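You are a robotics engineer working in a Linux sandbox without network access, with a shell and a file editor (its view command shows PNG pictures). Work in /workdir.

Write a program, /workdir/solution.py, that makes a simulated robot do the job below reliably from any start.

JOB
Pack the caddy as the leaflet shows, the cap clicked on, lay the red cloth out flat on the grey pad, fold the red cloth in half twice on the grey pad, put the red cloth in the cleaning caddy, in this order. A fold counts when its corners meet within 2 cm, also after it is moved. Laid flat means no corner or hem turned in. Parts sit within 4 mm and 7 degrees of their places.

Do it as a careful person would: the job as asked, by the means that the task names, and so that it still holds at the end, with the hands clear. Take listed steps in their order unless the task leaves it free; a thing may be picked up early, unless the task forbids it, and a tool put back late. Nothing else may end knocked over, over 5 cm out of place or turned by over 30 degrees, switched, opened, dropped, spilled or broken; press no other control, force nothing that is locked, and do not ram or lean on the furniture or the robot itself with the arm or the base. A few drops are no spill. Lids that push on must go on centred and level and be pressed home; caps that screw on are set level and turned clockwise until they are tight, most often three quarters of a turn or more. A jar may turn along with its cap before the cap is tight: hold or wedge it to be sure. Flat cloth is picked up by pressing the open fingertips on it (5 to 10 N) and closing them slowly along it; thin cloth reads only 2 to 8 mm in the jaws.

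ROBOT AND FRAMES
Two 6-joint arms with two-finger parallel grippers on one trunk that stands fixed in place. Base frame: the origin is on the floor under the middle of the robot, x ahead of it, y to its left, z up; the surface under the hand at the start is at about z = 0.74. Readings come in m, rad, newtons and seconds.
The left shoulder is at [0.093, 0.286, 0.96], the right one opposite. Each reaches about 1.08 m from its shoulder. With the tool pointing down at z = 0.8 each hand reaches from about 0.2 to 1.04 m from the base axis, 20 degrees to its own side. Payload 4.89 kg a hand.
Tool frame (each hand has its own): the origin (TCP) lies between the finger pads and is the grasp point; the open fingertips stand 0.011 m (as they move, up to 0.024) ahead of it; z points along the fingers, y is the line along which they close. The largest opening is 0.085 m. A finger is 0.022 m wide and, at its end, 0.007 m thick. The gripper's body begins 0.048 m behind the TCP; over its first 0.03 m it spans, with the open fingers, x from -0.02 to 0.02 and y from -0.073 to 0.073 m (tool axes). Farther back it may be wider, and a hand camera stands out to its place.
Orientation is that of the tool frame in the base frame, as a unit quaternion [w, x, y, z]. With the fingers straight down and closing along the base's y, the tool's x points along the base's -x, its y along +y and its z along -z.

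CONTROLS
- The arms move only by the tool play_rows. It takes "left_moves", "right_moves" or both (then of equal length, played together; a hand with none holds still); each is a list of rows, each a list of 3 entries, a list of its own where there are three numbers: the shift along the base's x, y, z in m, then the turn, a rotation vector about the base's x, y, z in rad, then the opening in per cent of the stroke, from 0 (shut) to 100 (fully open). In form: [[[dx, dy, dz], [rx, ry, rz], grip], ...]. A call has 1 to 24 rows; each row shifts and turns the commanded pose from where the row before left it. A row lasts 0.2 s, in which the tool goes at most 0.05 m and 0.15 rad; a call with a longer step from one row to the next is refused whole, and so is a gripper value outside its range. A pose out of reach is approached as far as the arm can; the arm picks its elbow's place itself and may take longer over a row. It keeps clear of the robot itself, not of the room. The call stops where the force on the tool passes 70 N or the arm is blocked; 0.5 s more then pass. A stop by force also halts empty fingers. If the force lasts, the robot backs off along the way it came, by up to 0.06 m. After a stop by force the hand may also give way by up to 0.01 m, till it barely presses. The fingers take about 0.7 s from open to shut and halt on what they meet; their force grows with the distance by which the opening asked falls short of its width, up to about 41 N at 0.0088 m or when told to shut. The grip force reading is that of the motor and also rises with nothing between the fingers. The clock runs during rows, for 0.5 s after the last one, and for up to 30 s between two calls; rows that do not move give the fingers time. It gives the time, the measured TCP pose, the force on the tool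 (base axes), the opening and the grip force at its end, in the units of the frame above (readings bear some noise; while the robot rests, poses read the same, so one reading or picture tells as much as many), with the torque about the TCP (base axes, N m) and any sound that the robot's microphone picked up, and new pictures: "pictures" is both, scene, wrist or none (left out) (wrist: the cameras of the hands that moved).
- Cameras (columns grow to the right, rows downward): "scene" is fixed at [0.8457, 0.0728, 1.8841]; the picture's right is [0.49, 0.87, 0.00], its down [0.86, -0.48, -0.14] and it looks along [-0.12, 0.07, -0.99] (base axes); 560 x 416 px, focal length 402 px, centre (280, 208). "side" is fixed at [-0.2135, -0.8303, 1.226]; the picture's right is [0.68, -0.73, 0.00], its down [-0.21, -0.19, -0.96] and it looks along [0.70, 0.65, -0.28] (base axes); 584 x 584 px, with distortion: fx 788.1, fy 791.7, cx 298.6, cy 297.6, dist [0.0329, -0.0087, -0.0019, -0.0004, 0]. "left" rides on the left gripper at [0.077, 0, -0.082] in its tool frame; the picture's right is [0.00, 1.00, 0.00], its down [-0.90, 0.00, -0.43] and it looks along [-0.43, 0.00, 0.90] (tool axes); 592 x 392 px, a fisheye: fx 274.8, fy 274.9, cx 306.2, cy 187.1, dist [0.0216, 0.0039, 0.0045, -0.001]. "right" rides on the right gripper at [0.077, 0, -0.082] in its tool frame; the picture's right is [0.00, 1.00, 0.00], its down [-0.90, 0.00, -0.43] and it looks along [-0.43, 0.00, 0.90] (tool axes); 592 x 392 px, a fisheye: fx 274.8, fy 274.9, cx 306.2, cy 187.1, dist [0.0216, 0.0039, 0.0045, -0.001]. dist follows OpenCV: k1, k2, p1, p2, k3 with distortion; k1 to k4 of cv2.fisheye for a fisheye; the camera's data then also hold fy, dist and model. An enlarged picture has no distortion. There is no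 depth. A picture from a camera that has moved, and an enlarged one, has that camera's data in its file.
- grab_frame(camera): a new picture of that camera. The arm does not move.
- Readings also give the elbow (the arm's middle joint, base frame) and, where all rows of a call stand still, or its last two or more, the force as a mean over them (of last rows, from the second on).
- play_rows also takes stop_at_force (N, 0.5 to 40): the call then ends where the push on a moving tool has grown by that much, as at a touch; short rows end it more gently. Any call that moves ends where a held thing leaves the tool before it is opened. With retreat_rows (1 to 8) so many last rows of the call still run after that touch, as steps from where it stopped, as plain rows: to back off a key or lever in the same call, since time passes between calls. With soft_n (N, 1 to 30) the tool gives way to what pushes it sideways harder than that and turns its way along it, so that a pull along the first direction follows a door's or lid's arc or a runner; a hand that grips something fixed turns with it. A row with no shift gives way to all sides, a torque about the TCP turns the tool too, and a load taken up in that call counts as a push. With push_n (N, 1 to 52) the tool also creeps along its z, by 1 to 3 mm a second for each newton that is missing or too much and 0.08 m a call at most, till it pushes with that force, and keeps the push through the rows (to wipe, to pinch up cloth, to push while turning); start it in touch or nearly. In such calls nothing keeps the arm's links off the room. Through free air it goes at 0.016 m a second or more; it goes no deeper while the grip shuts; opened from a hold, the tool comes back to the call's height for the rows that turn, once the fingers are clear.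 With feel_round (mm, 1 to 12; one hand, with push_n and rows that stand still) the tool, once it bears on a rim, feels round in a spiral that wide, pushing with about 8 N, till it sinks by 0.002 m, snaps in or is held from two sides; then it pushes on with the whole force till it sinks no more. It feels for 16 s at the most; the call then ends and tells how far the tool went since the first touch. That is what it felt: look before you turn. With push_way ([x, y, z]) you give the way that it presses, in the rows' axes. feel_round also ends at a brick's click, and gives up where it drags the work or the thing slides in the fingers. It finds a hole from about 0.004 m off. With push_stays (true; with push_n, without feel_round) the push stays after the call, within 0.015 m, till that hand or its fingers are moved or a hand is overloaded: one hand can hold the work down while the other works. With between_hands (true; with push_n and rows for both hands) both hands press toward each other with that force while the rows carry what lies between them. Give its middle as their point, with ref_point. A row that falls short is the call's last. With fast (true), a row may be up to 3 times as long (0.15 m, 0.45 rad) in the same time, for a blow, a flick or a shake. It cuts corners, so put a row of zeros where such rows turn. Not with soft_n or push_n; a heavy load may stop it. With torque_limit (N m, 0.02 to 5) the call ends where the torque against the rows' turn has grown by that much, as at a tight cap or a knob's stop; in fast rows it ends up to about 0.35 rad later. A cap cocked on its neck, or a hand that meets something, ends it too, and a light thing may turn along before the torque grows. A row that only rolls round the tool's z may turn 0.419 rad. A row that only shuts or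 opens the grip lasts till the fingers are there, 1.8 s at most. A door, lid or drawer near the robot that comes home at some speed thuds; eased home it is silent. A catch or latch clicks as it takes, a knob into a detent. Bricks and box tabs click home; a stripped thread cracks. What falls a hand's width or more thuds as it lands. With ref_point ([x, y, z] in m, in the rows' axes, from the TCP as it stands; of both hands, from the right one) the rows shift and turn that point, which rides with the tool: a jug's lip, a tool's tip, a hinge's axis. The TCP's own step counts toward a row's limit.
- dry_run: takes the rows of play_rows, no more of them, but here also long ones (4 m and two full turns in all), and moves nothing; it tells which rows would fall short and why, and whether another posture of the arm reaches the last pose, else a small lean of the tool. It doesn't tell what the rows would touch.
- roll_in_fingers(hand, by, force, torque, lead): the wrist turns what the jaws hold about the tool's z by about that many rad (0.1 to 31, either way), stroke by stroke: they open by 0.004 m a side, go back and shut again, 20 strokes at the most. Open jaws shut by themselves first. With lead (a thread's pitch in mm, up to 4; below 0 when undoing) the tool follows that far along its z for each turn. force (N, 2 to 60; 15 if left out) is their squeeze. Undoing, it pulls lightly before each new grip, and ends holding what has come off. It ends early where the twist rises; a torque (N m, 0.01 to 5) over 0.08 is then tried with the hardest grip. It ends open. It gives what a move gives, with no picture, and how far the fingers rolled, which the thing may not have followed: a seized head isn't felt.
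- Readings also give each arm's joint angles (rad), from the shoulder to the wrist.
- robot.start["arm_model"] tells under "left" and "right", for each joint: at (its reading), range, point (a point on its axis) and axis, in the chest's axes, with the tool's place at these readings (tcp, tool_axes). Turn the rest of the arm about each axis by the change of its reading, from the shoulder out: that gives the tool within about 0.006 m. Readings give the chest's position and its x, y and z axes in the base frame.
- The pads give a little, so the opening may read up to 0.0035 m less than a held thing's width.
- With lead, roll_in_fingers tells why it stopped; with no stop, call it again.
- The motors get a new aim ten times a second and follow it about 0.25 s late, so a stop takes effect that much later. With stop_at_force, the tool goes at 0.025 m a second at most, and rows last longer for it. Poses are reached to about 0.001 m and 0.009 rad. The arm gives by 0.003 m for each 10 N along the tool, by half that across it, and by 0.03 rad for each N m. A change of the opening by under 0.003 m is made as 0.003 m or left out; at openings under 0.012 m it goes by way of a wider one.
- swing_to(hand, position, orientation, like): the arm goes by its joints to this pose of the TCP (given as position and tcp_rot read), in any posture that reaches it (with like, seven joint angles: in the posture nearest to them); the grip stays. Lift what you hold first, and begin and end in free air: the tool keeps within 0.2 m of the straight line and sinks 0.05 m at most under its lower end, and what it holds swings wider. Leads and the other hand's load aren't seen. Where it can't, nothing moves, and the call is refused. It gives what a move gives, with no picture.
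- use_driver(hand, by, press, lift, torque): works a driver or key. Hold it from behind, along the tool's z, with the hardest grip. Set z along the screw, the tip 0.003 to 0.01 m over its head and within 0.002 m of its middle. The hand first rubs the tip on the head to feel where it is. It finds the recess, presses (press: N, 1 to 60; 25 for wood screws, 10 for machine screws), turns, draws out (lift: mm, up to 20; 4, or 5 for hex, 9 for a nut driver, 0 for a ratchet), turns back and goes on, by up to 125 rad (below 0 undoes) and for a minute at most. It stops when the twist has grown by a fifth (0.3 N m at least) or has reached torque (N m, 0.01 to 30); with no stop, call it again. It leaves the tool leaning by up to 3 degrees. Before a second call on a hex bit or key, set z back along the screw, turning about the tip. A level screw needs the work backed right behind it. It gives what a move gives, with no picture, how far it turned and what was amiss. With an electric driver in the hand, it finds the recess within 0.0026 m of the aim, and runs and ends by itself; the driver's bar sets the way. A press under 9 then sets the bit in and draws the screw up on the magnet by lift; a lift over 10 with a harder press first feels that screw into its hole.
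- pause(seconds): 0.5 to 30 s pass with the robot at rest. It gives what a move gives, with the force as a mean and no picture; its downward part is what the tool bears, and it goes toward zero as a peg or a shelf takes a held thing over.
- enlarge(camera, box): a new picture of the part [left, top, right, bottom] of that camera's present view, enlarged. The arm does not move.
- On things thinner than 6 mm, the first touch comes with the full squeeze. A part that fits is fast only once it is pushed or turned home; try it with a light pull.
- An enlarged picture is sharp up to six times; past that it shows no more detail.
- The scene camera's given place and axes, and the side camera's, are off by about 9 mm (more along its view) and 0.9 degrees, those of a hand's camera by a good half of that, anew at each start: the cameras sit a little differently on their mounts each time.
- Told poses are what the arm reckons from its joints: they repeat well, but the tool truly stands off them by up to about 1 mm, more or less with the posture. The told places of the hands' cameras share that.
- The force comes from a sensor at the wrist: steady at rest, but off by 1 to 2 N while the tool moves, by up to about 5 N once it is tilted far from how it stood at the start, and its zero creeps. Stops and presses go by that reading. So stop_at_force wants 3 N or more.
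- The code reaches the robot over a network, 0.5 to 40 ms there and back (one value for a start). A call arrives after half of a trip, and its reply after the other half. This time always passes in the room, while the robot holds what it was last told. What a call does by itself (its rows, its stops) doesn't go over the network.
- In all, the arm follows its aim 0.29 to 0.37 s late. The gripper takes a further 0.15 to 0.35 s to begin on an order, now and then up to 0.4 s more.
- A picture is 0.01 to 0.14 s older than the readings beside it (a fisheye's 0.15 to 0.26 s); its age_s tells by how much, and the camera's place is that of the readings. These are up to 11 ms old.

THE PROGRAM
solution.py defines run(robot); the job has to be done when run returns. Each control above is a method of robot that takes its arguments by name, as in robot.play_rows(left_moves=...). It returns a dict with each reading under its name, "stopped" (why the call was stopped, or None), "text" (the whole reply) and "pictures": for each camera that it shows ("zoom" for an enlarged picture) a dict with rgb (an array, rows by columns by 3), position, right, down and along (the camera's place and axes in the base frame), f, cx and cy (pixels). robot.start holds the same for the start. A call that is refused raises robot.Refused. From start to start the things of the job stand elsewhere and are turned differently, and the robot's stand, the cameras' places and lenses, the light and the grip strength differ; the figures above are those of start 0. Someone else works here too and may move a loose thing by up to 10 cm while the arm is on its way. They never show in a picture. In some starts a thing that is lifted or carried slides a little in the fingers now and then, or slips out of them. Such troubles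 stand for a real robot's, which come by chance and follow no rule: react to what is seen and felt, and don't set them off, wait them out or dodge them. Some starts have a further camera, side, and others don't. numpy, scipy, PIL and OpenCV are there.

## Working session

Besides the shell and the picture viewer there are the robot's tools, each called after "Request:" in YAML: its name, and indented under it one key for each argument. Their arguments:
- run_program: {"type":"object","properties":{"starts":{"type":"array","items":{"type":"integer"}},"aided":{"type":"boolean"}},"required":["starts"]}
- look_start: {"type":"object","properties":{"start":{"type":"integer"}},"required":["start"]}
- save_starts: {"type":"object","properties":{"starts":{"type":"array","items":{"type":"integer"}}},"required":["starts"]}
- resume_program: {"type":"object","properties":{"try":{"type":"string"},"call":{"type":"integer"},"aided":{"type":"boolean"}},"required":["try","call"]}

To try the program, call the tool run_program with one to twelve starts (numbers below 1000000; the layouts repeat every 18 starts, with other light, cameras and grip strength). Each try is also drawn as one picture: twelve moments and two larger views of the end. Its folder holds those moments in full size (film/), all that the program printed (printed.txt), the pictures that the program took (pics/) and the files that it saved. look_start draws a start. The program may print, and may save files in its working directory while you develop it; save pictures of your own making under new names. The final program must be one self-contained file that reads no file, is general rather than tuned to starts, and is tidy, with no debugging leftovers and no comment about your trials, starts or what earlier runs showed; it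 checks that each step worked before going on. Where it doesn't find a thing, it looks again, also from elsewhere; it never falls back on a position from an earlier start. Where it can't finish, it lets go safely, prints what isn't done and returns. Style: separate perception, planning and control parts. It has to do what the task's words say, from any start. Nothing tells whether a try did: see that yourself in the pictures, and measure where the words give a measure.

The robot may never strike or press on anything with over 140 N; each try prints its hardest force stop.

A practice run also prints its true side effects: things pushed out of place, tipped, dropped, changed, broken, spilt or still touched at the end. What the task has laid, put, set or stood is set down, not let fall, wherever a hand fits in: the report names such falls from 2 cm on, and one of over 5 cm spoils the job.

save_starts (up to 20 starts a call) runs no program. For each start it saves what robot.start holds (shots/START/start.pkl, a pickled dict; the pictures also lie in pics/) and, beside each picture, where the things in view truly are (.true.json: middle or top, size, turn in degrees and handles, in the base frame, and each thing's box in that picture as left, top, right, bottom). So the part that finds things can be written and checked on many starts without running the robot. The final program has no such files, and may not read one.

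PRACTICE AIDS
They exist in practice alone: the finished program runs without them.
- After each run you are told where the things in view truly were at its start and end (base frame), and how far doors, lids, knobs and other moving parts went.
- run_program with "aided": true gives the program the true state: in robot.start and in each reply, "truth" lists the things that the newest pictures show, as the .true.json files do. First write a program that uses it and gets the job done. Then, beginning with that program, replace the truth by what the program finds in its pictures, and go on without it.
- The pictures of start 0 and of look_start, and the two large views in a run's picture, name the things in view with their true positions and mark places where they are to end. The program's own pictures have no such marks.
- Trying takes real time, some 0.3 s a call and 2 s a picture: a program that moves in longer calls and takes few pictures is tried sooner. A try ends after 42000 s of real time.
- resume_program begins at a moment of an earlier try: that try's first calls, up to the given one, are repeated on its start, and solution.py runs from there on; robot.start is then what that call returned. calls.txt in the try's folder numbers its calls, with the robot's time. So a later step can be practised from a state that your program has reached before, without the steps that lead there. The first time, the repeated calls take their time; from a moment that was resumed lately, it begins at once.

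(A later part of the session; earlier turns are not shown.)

```bash
cd /workdir/dev; cat src/55_room.py src/70_ctl.py src/90_job.py dbg.py var.py mk.py b_x1.py
```

```text
SLIDE = 0.03


class Room:
    """What stands where, as far as it is known."""

    SEATS = {part: Pose(socket + UP * (middle - Caddy.SOCKET_DEPTH), turn(UP * math.pi / 2))
             for part, socket, middle in ((BOTTLE, Caddy.ROUND_SOCKET, 0.063),
                                          (CAP, Caddy.ROUND_SOCKET, 0.116),
                                          (ERASER, Caddy.WIDE_SOCKET, 0.0425),
                                          (BRUSH, Caddy.SMALL_SOCKET, 0.0675))}

    def __init__(self):
        self.pad = self.caddy = self.leaflet = self.heap = self.outline = None
        self.loose = {}
        self.packed = set()

    @property
    def table(self):
        return self.pad.p[2] - Pad.THICKNESS

    @property
    def brink(self):
        """How far before the pad's middle the table ends."""
        runs = np.arange(Pad.SIDE / 2, 0.4, 0.002)
        return runs[within(self.outline, self.pad.apply(np.outer(runs, [-1.0, 0.0, 0.0])))].max(initial=runs[0])

    def seat(self, part):
        return self.caddy @ self.SEATS[part]

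    def level_at(self, points):
        """Height of the table, the pad or the caddy under the points."""
        level = np.where((np.abs(self.pad.inverse().apply(points)[..., :2]) < Pad.SIDE / 2).all(-1),
                         self.pad.p[2], self.table)
        if self.caddy is None:
            return level
        local = self.caddy.inverse().apply(points)[..., :2]
        floor = np.where(local[..., 0] > Caddy.SIZE[0] / 2 - Caddy.BLOCK, Caddy.HEIGHT, Caddy.FLOOR)
        return np.where((np.abs(local) < np.array(Caddy.SIZE) / 2).all(-1), self.table + floor, level)

    def part_boxes(self, without=None):
        poses = {**self.loose, **{part: self.seat(part) for part in self.packed}}
        return [box for part, pose in poses.items() if part is not without
                for box in part.boxes(pose)]

    def boxes(self, without=None, cloth=True):
        """All that stands up from the table."""
        return (self.part_boxes(without) + ([] if self.caddy is None else Caddy.boxes(self.caddy))
                + [box for box in (self.leaflet, self.heap if cloth else None) if box is not None])


def glide(arm, a, b):
    """Close poses from a to b, along which the wrist stays inside its range."""
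    tilt = np.cross(a.R[:, 2], b.R[:, 2])
    tilt = unit(tilt) * math.atan2(np.linalg.norm(tilt), a.R[:, 2] @ b.R[:, 2])
    first, last = arm.roll(a), arm.roll(b)

    def between(count):
        return [arm.rolled(a.p + t * (b.p - a.p), turn(t * tilt) @ a.R[:, 2], first + t * (last - first))
                for t in np.arange(count + 1) / count]

    rough = between(8)
    swing = max(np.linalg.norm(turn_between(p.R, q.R)) for p, q in zip(rough, rough[1:])) * 8
    return between(max(1, math.ceil(np.linalg.norm(b.p - a.p) / 0.038), math.ceil(swing / 0.125)))[1:]


def plan_route(arm, start, goal, gap, room, other_arm, load=None):
    """A path from start to goal that keeps clear and low; load is (part, its pose in the tool)."""
    boxes = Boxes(room.boxes(without=load and load[0]))

    def clearance(pose):
        balls = arm.balls(pose, gap)
        if load:
            balls = np.vstack([balls, load[0].balls_at((pose @ load[1]).raised(-SLIDE / 2))])
        return min(boxes.gap(balls), (balls[:, 2] - balls[:, 3]).min() - room.pad.p[2],
                   ball_gap(balls, other_arm) - 0.01)

    def lifted(pose, height):
        return arm.drawn_in(Pose(at_height(pose.p, height), pose.R))

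    def least_height(pose, margin):
        return next((z for z in np.arange(pose.p[2], 1.3, 0.015)
                     if clearance(lifted(pose, z)) > margin), np.inf)

    def route(track, margin):
        """The track, raised over what is in its way."""
        needs = [min(margin, at_start + 0.25 * np.linalg.norm(q.p - start.p),
                     at_goal + 0.25 * np.linalg.norm(q.p - goal.p)) for q in track]
        heights = np.array([least_height(q, need) for q, need in zip(track, needs)])
        if not np.isfinite(heights).all():
            return None
        bumps = np.where(heights > [q.p[2] for q in track], heights, 0.0)
        apart = np.abs(np.subtract.outer(*[np.arange(len(track))] * 2))
        heights = np.maximum(heights, (bumps - 0.025 * np.maximum(apart - 1, 0)).max(1))
        path = [start] + [lifted(q, z) for q, z in zip(track, heights)] + [goal]
        needs = [at_start] + needs + [at_goal]
        for a, b, need in zip(path, path[1:], np.minimum(needs[:-1], needs[1:])):
            if not arm.reaches(b, 0.003) or clearance(a.toward(b, 0.5)) < min(need, 0.012) - 0.002:
                return None
        return [b for a, b in zip(path, path[1:])
                if np.linalg.norm(b.p - a.p) + np.abs(b.R - a.R).max() > 1e-4] or [goal]

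    at_start, at_goal = clearance(start) - 0.002, clearance(goal) - 0.002
    direct = [start] + glide(arm, start, goal)
    hubs = [arm.drawn_in(direct[len(direct) // 2], inward) for inward in (0.12, 0.25)]
    tracks = [direct] + [[start] + glide(arm, start, hub) + glide(arm, hub, goal) for hub in hubs]
    for margin in (0.028, 0.012):
        routes = []
        for track in tracks:
            routes += filter(None, [route(track, margin)])
            if routes and not load:
                break
        if routes:
            return min(routes, key=lambda r: sum(q.p[2] - room.table for q in r))
    raise Trouble("no free way for the hand")


def plan_look(arm, mount, target, distance, room, yaws=(0.0, 0.6, -0.6, 1.2, -1.2), leans=None):
    """A pose from which the hand's camera looks at the target from this far; None if there is none."""
    boxes = Boxes(room.boxes())
    for lean in np.arange(-0.2, 0.9, 0.1) if leans is None else leans:
        for yaw in yaws:
            R = tool_axes(arm.outward(target) + yaw, lean)
            pose = Pose(target - R @ (distance * mount.R[:, 2] + mount.p), R)
            if arm.reaches(pose, 0.02) and boxes.gap(arm.balls(pose, STROKE)) > 0.035:
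                return pose
    return None
# ======================================================================================
# Control: the robot's motions and senses
# ======================================================================================

ROW_SHIFT, ROW_TURN, ROWS_PER_CALL = 0.046, 0.144, 24
PARKING = {"left": Pose([0.45, 0.5, 1.05], tool_axes()), "right": Pose([0.45, -0.5, 1.05], tool_axes())}


def other_hand(hand):
    return HANDS[hand == HANDS[0]]


class Rig:
    """Keeps the newest readings, turns poses into rows and takes the pictures."""

    def __init__(self, robot, room):
        self.robot, self.room = robot, room
        self.reading = robot.start
        chest = np.array(robot.start["chest position"])
        self.arms = {h: ArmModel(robot.start["arm_model"][h], chest) for h in HANDS}
        self.cameras = {name: Camera(name, robot.start["pictures"][name],
                                     self.pose(name) if name in HANDS else None)
                        for name in HANDS + ("scene",)}
        self.asked = {h: self.gap(h) for h in HANDS}
        self.loads = dict.fromkeys(HANDS)
        self.still = True

    def pose(self, hand):
        w, x, y, z = self.reading[hand + "_tcp_rot"]
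        return Pose(self.reading[hand + "_position"], Rotation.from_quat([x, y, z, w]).as_matrix())

    def gap(self, hand):
        return self.reading[hand + "_finger_gap"]

    def force(self, hand):
        return np.array(self.reading[hand + "_wrist_force"])

    def squeeze(self, hand):
        return self.reading[hand + "_grip_force"]

    def heard(self, *sounds):
        return any(line.startswith("heard") and sound in line
                   for line in self.reading["text"].splitlines() for sound in sounds)

    def balls(self, hand):
        return self.arms[hand].balls(self.pose(hand), self.gap(hand))

    def play(self, paths, gaps=None, **options):
        """Plays one row for each pose of the hands' paths; tells whether a touch ended it."""
        count = len(next(iter(paths.values())))
        gaps = {h: np.broadcast_to((gaps or {}).get(h, self.asked[h]), count) for h in paths}
        last = {h: self.pose(h) for h in paths}
        for hand, path in paths.items():
            if not all(self.arms[hand].reaches(pose, 0.001) for pose in path):
                raise Trouble("the %s hand cannot reach along its path" % hand)
        for first in range(0, count, ROWS_PER_CALL):
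            moves = {}
            for hand, path in paths.items():
                rows = []
                for i in range(first, min(first + ROWS_PER_CALL, count)):
                    self.asked[hand] = float(np.clip(gaps[hand][i], 0.0, STROKE))
                    rows.append([(path[i].p - last[hand].p).tolist(),
                                 turn_between(last[hand].R, path[i].R).tolist(),
                                 100.0 * self.asked[hand] / STROKE])
                    last[hand] = path[i]
                moves[hand + "_moves"] = rows
            try:
                self.reading, self.still = self.robot.play_rows(**moves, **options), False
            except self.robot.Refused as refusal:
                raise Trouble("the robot refused a move: %s" % refusal) from refusal
            played(self, paths, count, options)  #D
            reason = self.reading["stopped"]
            if reason and ("as much as was asked" in reason
                           or "feel_round" in options and "left the tool" not in reason):
                return True
            if reason:
                raise Stopped(reason)
        return False

    def move(self, goals, gaps=None, step=ROW_SHIFT, **options):
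        """Moves the hands together along straight lines through their lists of poses."""
        goals = {h: [self.pose(h)] + (g if isinstance(g, list) else [g]) for h, g in goals.items()}
        paths = {h: [] for h in goals}
        for leg in range(1, len(next(iter(goals.values())))):
            count = 1
            for poses in goals.values():
                a, b = poses[leg - 1], poses[leg]
                count = max(count, math.ceil(np.linalg.norm(b.p - a.p) / step),
                            math.ceil(np.linalg.norm(turn_between(a.R, b.R)) / ROW_TURN))
            for hand, poses in goals.items():
                paths[hand] += [poses[leg - 1].toward(poses[leg], (i + 1) / count)
                                for i in range(count)]
        return self.play(paths, gaps, **options)

    def grip(self, gaps, rows=1, **options):
        """Takes the fingers to these openings, in so many rows."""
        return self.play({h: [self.pose(h)] * rows for h in gaps},
                         {h: np.linspace(self.asked[h], g, rows + 1)[1:] for h, g in gaps.items()},
                         **options)

    def travel(self, hand, goal, gap=None):
        """Takes the hand, with what it holds, round the obstacles to the goal."""
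        widest = max(self.gap(hand), gap or 0.0)
        other = self.balls(other_hand(hand))
        if ball_gap(self.arms[hand].balls(goal, self.gap(hand) if gap is None else gap), other) < -0.008:
            raise Trouble("the hands are in each other's way")
        route = plan_route(self.arms[hand], self.pose(hand), goal, widest, self.room, other, self.loads[hand])
        self.move({hand: route}, None if gap is None else {hand: gap})

    def parked(self, hand):
        return np.linalg.norm(self.pose(hand).p - PARKING[hand].p) < 0.01

    def park(self, *hands):
        """Takes the hands out of each other's way and out of the scene camera's view."""
        for hand in sorted(hands or HANDS, key=lambda h: self.pose(h).p[0]):
            if not self.parked(hand):
                self.travel(hand, PARKING[hand])

    def rest(self, seconds=0.5):
        self.reading, self.still = self.robot.pause(seconds=seconds), True

    def view(self, camera, take, key):
        if not self.still:
            self.rest()
        balls = [self.balls(hand) for hand in HANDS if hand != camera]
        if camera in HANDS:
            tool, own = self.pose(camera), placed_balls(self.pose(camera), self.gap(camera))
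            balls.append(own[tool.inverse().apply(own[:, :3])[:, 2] > -0.06])
        blockers = np.vstack(balls) + [0.0, 0.0, 0.0, 0.002]
        reply = take()
        pictured(self, camera, reply)  #D
        return View(self.cameras[camera], reply["pictures"][key], blockers)

    def look(self, camera):
        return self.view(camera, lambda: self.robot.grab_frame(camera=camera), camera)

    def zoom(self, camera, point, size):
        """An enlarged view that is about this high (m) at the point."""
        own = self.cameras[camera]
        eye = (self.pose(camera) @ own.mount if camera in HANDS else own.mount) @ own.correction
        shape = np.array([1.0, 1.0]) if camera in HANDS else own.lens.size / own.lens.size[1]
        half = min(own.lens.f[0] * math.atan(size / 2 / np.linalg.norm(point - eye.p)), 190.0) * shape
        middle = np.clip(own.lens.pixels(eye.inverse().apply(point)), half, own.lens.size - half)
        box = [int(v) for v in np.concatenate([middle - half, middle + half])]
        return self.view(camera, lambda: self.robot.enlarge(camera=camera, box=box), "zoom")
# ======================================================================================
# The job
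# ======================================================================================

class Job:
    """Takes the steps in their order, and keeps the list of what is still to do."""

    CLOTH_STEPS = ["lay the cloth flat", "fold it once", "fold it again", "put it in the caddy"]

    def __init__(self, robot):
        room = Room()
        self.rig = Rig(robot, room)
        self.survey = Survey(self.rig, room)
        self.packer = Packer(self.rig, room, self.survey)
        self.folder = Folder(self.rig, room, self.survey)
        self.to_do = ["pack the " + part.name for part in PARTS] + self.CLOTH_STEPS

    def work(self):
        self.survey.begin()
        checkpoint(self.rig, "begin")  #D
        for part in PARTS:
            self.survey.overview()
            self.packer.pack(part)
            self.to_do.pop(0)
            checkpoint(self.rig, part.name.split()[-1])  #D
        for _ in range(7):
            self.to_do = list(self.CLOTH_STEPS)
            try:
                return self.see_to_cloth()
            except Trouble as trouble:
                print("Starting afresh with the cloth, as %s." % trouble)
                log("TROUBLE afresh", trouble)  #D
                self.folder.free_hands()
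        raise Trouble("the cloth does not come out right")

    def see_to_cloth(self):
        quad = self.folder.lay_flat()
        checkpoint(self.rig, "flat")  #D
        self.to_do.pop(0)
        quad = self.folder.fold_once(quad)
        self.to_do.pop(0)
        quad, open_side = self.folder.fold_again(quad)
        self.to_do.pop(0)
        self.folder.stow(quad, open_side)
        self.to_do.pop(0)

    def let_go(self):
        """Sets down what the hands hold and takes them clear, as far as that can be done."""
        worker = self.packer if len(self.to_do) > len(self.CLOTH_STEPS) else self.folder
        for step in (worker.free_hands, self.rig.park):
            try:
                step()
            except Trouble as trouble:
                print("While letting go: %s." % trouble)


def run(robot):
    debug_start(robot)  #D
    job = Job(robot)
    try:
        job.work()
    except Trouble as trouble:
        log("GIVING UP", trouble)  #D
        print("Giving up, as %s." % trouble)
        job.let_go()
    except Exception: log(traceback.format_exc())  #D
    print("Not done: %s." % ", ".join(job.to_do) if job.to_do else "The job is done.")
import pickle, time, traceback
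np.set_printoptions(precision=4, suppress=True, linewidth=170)
T0 = time.time(); TRUE = {}; NPIC = [0]; LASTPIC = [0]
def log(*a):
    with open('log.txt', 'a') as f: print(*a, file=f)
def keep(name, obj): pickle.dump(obj, open(name + '.pkl', 'wb'))
def note(reply):
    for t in reply.get('truth', []) or []:
        TRUE[t['name'], 'centre' in t] = t
def truth(name, centre=True): return TRUE.get((name, centre))
def pictured(rig, cam, reply):
    note(reply); NPIC[0] += 1; LASTPIC[0] = next(iter(reply["pictures"].values()))
LIMIT = [700]
def played(rig, paths, count, options):
    r = rig.reading
    if time.time() - T0 > LIMIT[0]: raise RuntimeError('time limit')
    extra = [l[:170] for l in r['text'].split('\n') if l.strip() and not l.startswith(('left_', 'right_', 'chest', 'time_s', 'left joints', 'right joints', 'stopped', 'truth'))]
    log('    t%.1f' % r['time_s'], count, {k: v for k, v in options.items() if k != 'push_way'} or '', *['%s %s gap %.1f gf %.0f F %s' % (h[0], rig.pose(h).p, 1000 * rig.gap(h), r[h + '_grip_force'], rig.force(h).round(1)) for h in paths], 'STOP ' + r['stopped'][:130] if r['stopped'] else '', extra or '')
def off(rig, part, pose):
    t = truth(part.name)
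    if not t: return ''
    return 'err %s tilt %.1f/%s' % (((pose.p - t['centre']) * 1000).round(1), math.degrees(math.acos(min(1, abs(pose.R[2, 2])))), t.get('tilt'))
def caddy_off(rig, pose):
    t = truth('cleaning caddy')
    if not t: return ''
    return 'err %s yaw %.1f/%s' % (((pose.raised(0.021).p - t['centre']) * 1000).round(1), math.degrees(bearing(pose.R[:, 0])), t.get('yaw'))
def told(s):
    r = s.room
    log('overview caddy', caddy_off(s.rig, r.caddy), 'heap', r.heap and (r.heap.pose.p, r.heap.half), *['\n    %s %s' % (p.name, off(s.rig, p, q)) for p, q in r.loose.items()])
def where(rig, hand, part, tag):
    ld = rig.loads[hand]
    log('  at', tag, 'seat off', ((rig.pose(hand) @ ld[1]).p - rig.room.seat(part).p) * 1000 if ld else (rig.pose(hand).p - rig.room.seat(part).p) * 1000, 'T', rig.reading[hand + '_ft_torque'])
def checkpoint(rig, name):
    r = rig.room
    keep('cp_' + name, dict(cams={n: (c.correction.p, c.correction.R, c.gains) for n, c in rig.cameras.items()}, pad=(r.pad.p, r.pad.R), outline=r.outline, **({'caddy': (r.caddy.p, r.caddy.R)} if r.caddy else {}), packed=[p.name for p in r.packed], t=rig.reading['time_s']))
    log('CHECKPOINT', name, 't', rig.reading['time_s'], 'pics', NPIC[0], 'real', round(time.time() - T0))
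def resumed(robot, cp):
    """rig for a resumed run; cp is a checkpoint pickle"""
    d = pickle.load(open(cp, 'rb'))
    robot.start['pictures'] = {}
    for n in HANDS + ('scene',):
        r = robot.grab_frame(camera=n); note(r); robot.start['pictures'][n] = r['pictures'][n]
    room = Room(); rig = Rig(robot, room); survey = Survey(rig, room)
    for n, (p, R, g) in d['cams'].items():
        rig.cameras[n].correction = Pose(p, R); rig.cameras[n].gains = g
    room.pad = Pose(*d['pad']); room.packed = {p for p in PARTS if p.name in d['packed']}
    scene = View(rig.cameras['scene'], robot.start['pictures']['scene'], np.vstack([rig.balls(h) for h in HANDS]))
    room.outline = d.get('outline', None)
    if room.outline is None: room.outline = spot_table(scene, room.pad)
    room.leaflet = spot_leaflet(scene, room.pad); room.caddy = Pose(*d['caddy']) if 'caddy' in d else Caddy.spot(scene, room.table)
    for h in HANDS:
        if rig.gap(h) < 0.008: rig.asked[h] = 0.0
    return room, rig, survey
NSHEET = [0]
def true_corners(rig):
    t = truth('red cloth')
    return (np.array(t['own_corners']), t['lies_open']) if t and 'own_corners' in t else (np.zeros((0, 3)), 0)
def sheet_seen(rig, S, tag=''):
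    tc, opened = true_corners(rig); NSHEET[0] += 1
    im = np.clip(S.rgb * 200 / np.percentile(S.rgb[S.mask > 0], 95), 0, 255).astype(np.uint8).copy()
    cv2.polylines(im, [S.plan.cell(S.outline).round().astype(np.int32)], True, (255, 255, 0), 1)
    im = np.ascontiguousarray(im.transpose(1, 0, 2)[::-1, ::-1]); H, W = im.shape[:2]
    def px(p): c = S.plan.cell(p); return (int(W - 1 - c[1]), int(H - 1 - c[0]))
    for e, col in zip(S.hems(), [(0, 255, 0), (255, 160, 0), (60, 60, 255)]): cv2.polylines(im, [np.array([px(p) for p in e.line], np.int32)], False, col, 2)
    keep('sheet%02d' % NSHEET[0], dict(rgb=S.rgb.astype(np.float16), seen=S.seen, origin=S.plan.origin, z=S.plan.z, true=tc))
    for p in tc: cv2.circle(im, px(p), 4, (0, 255, 255), 2)
    cv2.putText(im, '%s %.0f%% true %.0f t%.0f' % (tag, 100 * S.share, 100 * opened if opened <= 1.5 else opened, rig.reading['time_s']), (5, 22), 0, 0.7, (255, 255, 0), 2)
    cv2.imwrite('sheet%02d.png' % NSHEET[0], im[..., ::-1])
    log('SHEET', NSHEET[0], tag, 'area %.3f' % S.share, 'true', opened, (1000 * tc).round().astype(int).tolist(), 'hems', ['%.0f/%.0f' % (1000 * e.length, 1000 * e.merit) for e in S.hems()], 't%.0f' % rig.reading['time_s'], 'real', round(time.time() - T0))
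def side_shot(rig, p, size=0.5):
    try:
        r = rig.robot.grab_frame(camera='side') if 'side' not in SIDE else None
        if r: SIDE['side'] = r['pictures']['side']
        q = SIDE['side']; L = Lens(q); e = told_pose(q); u = L.pixels(e.inverse().apply(p)); h = L.f[0] * size / 2 / np.linalg.norm(p - e.p)
        u = np.clip(u, h, L.size - h); r = rig.robot.enlarge(camera='side', box=[int(v) for v in (*(u - h), *(u + h))]); note(r); return r
    except Exception as ex:
        r = rig.robot.grab_frame(camera='scene'); note(r); return r
SIDE = {}
def tips_vs_corners(rig, hands):
    tc, _ = true_corners(rig); out = []
    for h in hands:
        tip = rig.pose(h) @ Pose([0, 0, 0.024])
        if len(tc):
            k = np.linalg.norm(tc - tip.p, axis=1).argmin(); out.append('%s gap %.1f gf %.0f corner%d in tool %s' % (h[0], 1000 * rig.gap(h), rig.squeeze(h), k, (1000 * tip.inverse().apply(tc[k])).round(0)))
        else: out.append('%s gap %.1f gf %.0f' % (h[0], 1000 * rig.gap(h), rig.squeeze(h)))
    return out
def pinched(rig, holds):
    log('  PINCHED', ['%s gap %.1f gf %.0f' % (h[0], 1000 * rig.gap(h), rig.squeeze(h)) for h in holds])
def planned(f, c):
    log('  PLAN cost %.1f way %s' % (c.cost, c.way.round(1)), 'FLIP' * getattr(c, 'flip', 0), *['%s %s yaw %.2f lean %.2f draw %.0f -> %s swing %.2f lean %.2f' % (h[0], x.p.round(3), x.yaw, np.linalg.norm(x.tilt), 1000 * x.draw, c.end[h].p.round(3), c.end[h].yaw - x.yaw, np.linalg.norm(c.end[h].tilt)) for h, x in c.start.items()])
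    fn = 'sheet%02d.png' % f.shown if hasattr(f, 'shown') else None
    if fn:
        im = cv2.imread(fn); H, W = im.shape[:2]
        def px(p): q = f.sheet.plan.cell(p); return (int(W - 1 - q[1]), int(H - 1 - q[0]))
        for x in c.start.values():
            o = x.opened().p
            for s in (1, -1): cv2.line(im, px(o + s * 0.024 * x.line + 0.011 * heading(x.yaw)), px(o + s * 0.024 * x.line - 0.011 * heading(x.yaw)), (255, 0, 255), 5)
        cv2.imwrite(fn, im)
def hung(rig, span):
    m = (rig.pose('left').p + rig.pose('right').p) / 2; m = m if m[0] > 0.5 else rig.room.pad.p
    r = side_shot(rig, at_height(m, (m[2] + 0.74) / 2), 0.55 if m[2] > 1 else 0.4); NSHEET[0] += 1
    cv2.imwrite('sheet%02d.png' % NSHEET[0], next(iter(r['pictures'].values()))['rgb'][..., ::-1])
    log('  HUNG span %.3f' % span, *tips_vs_corners(rig, HANDS), [rig.force(h).round(1) for h in HANDS])
NTIP = [0]; TIPS = [True]
def tipshot(rig, hands, tag, dz=0.0, size=0.09):
    if not TIPS[0]: return
    for h in hands:
        p = rig.pose(h).apply([0, 0, 0.022]) + dz * UP
        rig.zoom(h, p, size); NTIP[0] += 1
        cv2.imwrite('tip%02d_%03d_%s_%s.png' % (NSHEET[0], NTIP[0], h[0], tag), LASTPIC[0]['rgb'][..., ::-1])
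def keep_shot(tag):
    NTIP[0] += 1; cv2.imwrite('tip%02d_%03d_%s.png' % (NSHEET[0], NTIP[0], tag), LASTPIC[0]['rgb'][..., ::-1])
def corners_now(rig, tag):
    rig.rest(); note(rig.robot.grab_frame(camera='scene')); tc, o = true_corners(rig)
    log('  CORNERS', tag, 't%.0f' % rig.reading['time_s'], o, (tc * 1000).round().astype(int).tolist()); return tc
def quad_seen(f, tag):
    sheet = f.inspect(); q = Quad(sheet); sheet_seen(f.rig, sheet, tag); f.sheet = sheet; f.shown = NSHEET[0]
    log('  QUAD', (q.corners[:, :2] * 1000).round().astype(int).tolist(), 'len', (q.lengths * 1000).round(), 'blunt', (q.blunt * 1000).round(), 'dents', (q.dents * 1000).round(), 'bulge %.0f' % (1000 * q.bulge))
    return q
def balance(rig, h):
    q = rig.pose(h); F = rig.force(h); T = np.array(rig.reading[h + '_ft_torque'])
    return 'F %.1f off %.0f z %.4f' % (F[2], 1000 * (T @ q.R[:, 0]) / -max(F[2], 1), q.apply([0, 0, finger_reach(rig.gap(h))])[2])
def corner_spread(rig):
    tc, o = true_corners(rig); d = cdist(tc, tc)
    return 'pairs 01 %.0f 12 %.0f 23 %.0f 30 %.0f 02 %.0f 13 %.0f' % tuple(1000 * d[a, b] for a, b in ((0, 1), (1, 2), (2, 3), (3, 0), (0, 2), (1, 3)))
def shot(rig, tag, p=None, size=0.3):
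    rig.rest(); r = side_shot(rig, rig.room.pad.p + 0.03 * UP if p is None else p, size); NTIP[0] += 1
    cv2.imwrite('tip%02d_%03d_side_%s.png' % (NSHEET[0], NTIP[0], tag), next(iter(r['pictures'].values()))['rgb'][..., ::-1])
    tc, o = true_corners(rig); log('  SHOT', tag, o, (tc * 1000).round().astype(int).tolist(), truth('red cloth').get('top_z'), ['%s gap %.1f gf %.0f' % (h[0], 1000 * rig.gap(h), rig.squeeze(h)) for h in HANDS])
def inspected(f, sheet):
    sheet_seen(f.rig, sheet); f.sheet = sheet; f.shown = NSHEET[0]
    try:
        q = Quad(sheet)
        log('  QUAD', (q.corners[:, :2] * 1000).round().astype(int).tolist(), 'len', (q.lengths * 1000).round(), 'blunt', (q.blunt * 1000).round(), 'dents', (q.dents * 1000).round(), 'bulge %.0f' % (1000 * q.bulge))
    except Exception as e: log('  QUAD failed', e)
def debug_start(robot):
    import os, re
    note(robot.start); cwd = os.getcwd(); m = re.search(r'start(\d+)', cwd)
    key = np.round(robot.start['pictures']['scene']['position'], 4).tolist()
    n = min(KEYS, key=lambda k: np.linalg.norm(np.array(KEYS[k]) - key)) if KEYS else -1
    P.update(VARIANTS.get(n, {})); LIMIT[0] = TIME_LIMIT
    log('START', n, cwd, key, P)
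KEYS, VARIANTS, TIME_LIMIT = {}, {}, 1300
"""var.py 'python dict of start -> variant' [limit]: writes v_.py"""
import sys,pickle,numpy as np
V=eval(sys.argv[1]); K={n:np.round(pickle.load(open(f'/workdir/shots/{n}/start.pkl','rb'))['pictures']['scene']['position'],4).tolist() for n in V}
open('/workdir/dev/v_.py','w').write('KEYS, VARIANTS, TIME_LIMIT = %r, %r, %s\n'%(K,V,sys.argv[2] if len(sys.argv)>2 else 1300))
"""mk.py run cp body.py : build a resumable test"""
import sys,pickle,subprocess
d=open(f'/workdir/runs/{sys.argv[1]}/cp_{sys.argv[2]}.pkl','rb').read()
body=open(sys.argv[3]).read()
open('/tmp/body.py','w').write('CP=%r\n'%d+'''
def run(robot):
    open('cp.pkl','wb').write(CP)
    try:
        room, rig, survey = resumed(robot, 'cp.pkl'); LIMIT[0] = 1e9
        body(rig, room, survey)
    except Exception:
        log(traceback.format_exc())
'''+body)
subprocess.run(['python3','build.py','dbg.py','/tmp/body.py'])
X = dict(a=0.053, inset=0.006, h=0.135, back=0.055, inw=0.0, lean=0.3, roll=0.6, slope=0.6, nip=(0.0, 0.03, 0.042), gap=0.075, way="y")
def top(rig, tag, p, size=0.25):
    rig.zoom('scene', p, size); NTIP[0] += 1
    cv2.imwrite('tip%02d_%03d_top_%s.png' % (NSHEET[0], NTIP[0], tag), LASTPIC[0]['rgb'][..., ::-1])
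def body(rig, room, survey):
    f = Folder(rig, room, survey)
    quad = Quad(f.inspect()); spine = 0; pl = f.planner
    out, mid = quad.outs[spine], quad.midpoint(spine); side = np.cross(UP, out)
    log('X', X, mid, out)
    lead = Hold(mid + X['a'] * side - X['inset'] * out, bearing(out))
    lead.draw = -PINCH_GAP / 2; lead.p += lead.draw * lead.line
    lead = pl.options('left', lead, True, 3.0)[0][1]; log('lead', lead.p, lead.tilt)
    held = f.pinch({'left': lead}, 0.0045)
    up = {'left': lead.opened().shifted(X['h'] * UP - X['back'] * out - X['inw'] * side).tilted(X['lean'] * np.cross(UP, side) + X['roll'] * np.cross(UP, -out) - lead.tilt)}
    f.carry(course(held, up, 14)); tips = up['left'].p
    shot(rig, 'lifted', tips - 0.06 * UP - 0.03 * side)
    second = Hold(tips + X['nip'][0] * out - X['nip'][1] * side - X['nip'][2] * UP, bearing(out) + math.pi / 2, X['slope'] * np.cross(UP, -side))
    nip = second.pose(); axis = nip.R[:, 2]
    log('ball gap', ball_gap(rig.balls('left'), rig.arms['right'].balls(nip, X['gap'])))
    rig.travel('right', nip.shifted(-0.12 * axis), X['gap'])
    tipshot(rig, ['right'], 'far', -0.08, 0.3)
    rig.move({'right': nip}, step=0.012)
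    tipshot(rig, ['right'], 'open', 0, 0.16)
    rig.grip({'right': 0.0}); pinched(rig, HANDS)
    tipshot(rig, ['right'], 'shut', 0, 0.16)
    shot(rig, 'nipped', tips - 0.06 * UP - 0.03 * side)
    if not f.holding('right'): return
    rig.grip({'left': 0.025})
    q = rig.pose('left'); rig.move({'left': q.shifted(-0.06 * q.R[:, 2])}, step=0.015); rig.park('left')
    hang = {'right': second.at(at_height(second.p, 0.905)).tilted(-second.tilt)}
    f.carry(course({'right': second}, hang, 8))
    shot(rig, 'hang', rig.pose('right').p - 0.08 * UP)
    P['stow'] = X['way']
    carry = pl.stowing(quad, spine); carry.end = shifted(carry.end, 0.012 * carry.way); planned(f, carry)
    holds = f.carry(pl.ferrying(carry, {'right': hang['right'].shifted(-0.155 * UP)})[9:])
    shot(rig, "ferry", rig.pose("right").p - 0.08 * UP)
    steps = pl.bedding(carry, holds)
    f.carry(steps[:13]); shot(rig, 'comb', rig.pose('right').p - 0.04 * UP)
    holds = f.carry(steps[13:] + course(steps[-1], carry.leaning(carry.end, 0.5), 3))
    shot(rig, "down", room.caddy.apply(Caddy.TRAY_MIDDLE))
    rig.grip({'right': 0.022})
    f.withdraw(f.follow(course(holds, shifted(holds, 0.012 * carry.way + 0.02 * UP), 4) + [shifted(holds, 0.03 * carry.way + 0.035 * UP)], [0.022] * 5))
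    f.inspect(); shot(rig, "stowed", room.caddy.apply(Caddy.TRAY_MIDDLE))
    log("STOWED", corner_spread(rig))
```

```bash
cd /workdir/runs; for d in 03[01]_* 043_*; do echo $d $(grep -h "CHECKPOINT" $d/log.txt | awk '{printf "%s:t%d/r%d ", $2,$4,$8}'); done; ls 031_start9; grep -n "" 031_start9/calls.txt | sed -n '1,3p;300,320p' | cut -c1-200
```

```text
030_start0 begin:t65/r178 bottle:t110/r317 cap:t180/r510 eraser:t280/r805 brush:t324/r920 flat:t793/r3629 fold1:t853/r3891 fold2:t908/r4262
030_start1 begin:t64/r183 bottle:t106/r311 cap:t206/r600 eraser:t280/r811 brush:t324/r936 flat:t461/r1929 fold1:t516/r2270 fold2:t577/r2773
030_start11 begin:t64/r171 bottle:t157/r462 cap:t223/r655 eraser:t298/r854 brush:t368/r1052 flat:t514/r2027 fold1:t574/r2405 fold2:t636/r2854
030_start12 begin:t66/r177 bottle:t139/r387 cap:t210/r610 eraser:t320/r897
030_start14 begin:t66/r183 bottle:t110/r322 cap:t177/r518 eraser:t253/r730 brush:t297/r857 flat:t717/r3227 fold1:t779/r3478 fold2:t844/r3864
030_start15 begin:t62/r167 bottle:t104/r289 cap:t173/r486 eraser:t249/r697 brush:t297/r829 flat:t807/r4168 fold1:t863/r4439 fold2:t925/r4886
030_start16 begin:t66/r174 bottle:t140/r389 cap:t211/r589 eraser:t269/r764 brush:t316/r897 flat:t460/r1902 fold1:t519/r2304 fold2:t585/r2863
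030_start17 begin:t64/r172 bottle:t133/r371 cap:t230/r645 eraser:t310/r857
030_start2 begin:t64/r178 bottle:t106/r302 cap:t181/r508 eraser:t257/r727 brush:t301/r840 flat:t994/r5381 fold1:t1051/r5719 fold2:t1115/r6209
030_start4 begin:t65/r174 bottle:t110/r311 cap:t181/r500 eraser:t262/r730 brush:t306/r844 flat:t935/r4617 fold1:t995/r4905
030_start6 begin:t66/r177 bottle:t149/r418 cap:t242/r686 eraser:t323/r900
030_start7 begin:t65/r171 bottle:t108/r308 cap:t176/r497 eraser:t255/r711 brush:t299/r850
031_start0 begin:t66/r165 bottle:t114/r291 cap:t184/r465 eraser:t268/r695 brush:t316/r821
031_start1 begin:t65/r146 bottle:t109/r259 cap:t207/r515 eraser:t284/r727 brush:t422/r1133 flat:t724/r3228 fold1:t780/r3651 fold2:t845/r4321
031_start10 begin:t66/r146 bottle:t113/r266 cap:t182/r440 eraser:t261/r658 brush:t309/r777 flat:t530/r2166 fold1:t591/r2695
031_start12 begin:t67/r150 bottle:t141/r349 cap:t213/r567 eraser:t304/r818 brush:t350/r943 flat:t656/r3395 fold1:t714/r3845 fold2:t811/r4920
031_start13 begin:t67/r169 bottle:t152/r404 cap:t227/r607 eraser:t309/r825 brush:t357/r956
031_start17 begin:t65/r162 bottle:t141/r351 cap:t235/r590 eraser:t315/r807 brush:t362/r931
031_start2 begin:t67/r166 bottle:t108/r268 cap:t182/r458 eraser:t277/r742 brush:t321/r859
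031_start3 begin:t67/r150 bottle:t139/r329 cap:t212/r532 eraser:t287/r736 brush:t333/r869 flat:t476/r1721 fold1:t542/r2136 fold2:t601/r2753
031_start5 begin:t65/r144 bottle:t140/r337 cap:t207/r519 eraser:t287/r729 brush:t343/r883
031_start6 begin:t65/r161 bottle:t148/r367 cap:t268/r682 eraser:t349/r885 brush:t394/r1007
031_start8 begin:t66/r170 bottle:t139/r360 cap:t210/r554 eraser:t297/r802 brush:t539/r1530 flat:t693/r2581 fold1:t751/r3073 fold2:t815/r3687
031_start9 begin:t66/r147 bottle:t138/r323 cap:t213/r529 eraser:t275/r715 brush:t322/r853 flat:t467/r1713 fold1:t529/r2084 fold2:t601/r2816
043_start36 begin:t66/r86 bottle:t114/r172 cap:t187/r345
043_start37 begin:t57/r80 bottle:t101/r159 cap:t224/r438 eraser:t305/r607 brush:t443/r865 flat:t595/r1417 fold1:t650/r1633 flat:t1046/r3381 fold1:t1100/r3551 fold2:t1162/r3783 flat:t1799/r5971 fold1:t1856/r6207
043_start38 begin:t66/r88 bottle:t108/r160 cap:t177/r324 eraser:t255/r502 brush:t303/r602
043_start39 begin:t66/r87 bottle:t165/r281 cap:t301/r583
calls.txt
cp_begin.pkl
cp_bottle.pkl
cp_brush.pkl
cp_cap.pkl
cp_eraser.pkl
cp_flat.pkl
cp_fold1.pkl
cp_fold2.pkl
film
film.png
log.txt
pics
printed.txt
sheet01.pkl
sheet01.png
sheet02.png
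sheet03.pkl
sheet03.png
sheet04.png
sheet05.pkl
sheet05.png
sheet06.pkl
sheet06.png
sheet07.pkl
sheet07.png
sheet08.pkl
sheet08.png
sheet09.pkl
sheet09.png
sheet10.pkl
sheet10.png
sheet11.pkl
sheet11.png
sheet12.png
sheet13.pkl
sheet13.png
sheet14.png
sheet15.pkl
sheet15.png
sheet16.png
solution.py
tip06_001_side_up.png
tip06_002_side_comb.png
tip06_003_side_down.png
tip07_004_l_open.png
tip07_005_side_up.png
tip07_006_side_comb.png
tip07_007_side_down.png
tip08_008_side_ferry.png
tip08_009_side_down.png
tip09_010_side_stowed.png
1:1 2.4 s play_rows
2:2 3.4 s pause
3:3 3.5 s grab_frame
300:300 571.0 s play_rows
301:301 576.1 s play_rows
302:302 577.2 s pause
303:303 577.2 s enlarge
304:304 580.8 s play_rows
305:305 581.8 s pause
306:306 581.8 s enlarge
307:307 585.1 s play_rows
308:308 586.1 s pause
309:309 586.1 s enlarge
310:310 589.0 s play_rows
311:311 591.0 s play_rows
312:312 592.0 s play_rows
313:313 596.5 s play_rows
314:314 600.9 s play_rows
315:315 601.9 s pause
316:316 602.0 s grab_frame
317:317 602.5 s enlarge
318:318 602.6 s enlarge
319:319 608.0 s play_rows
320:320 610.1 s play_rows
```

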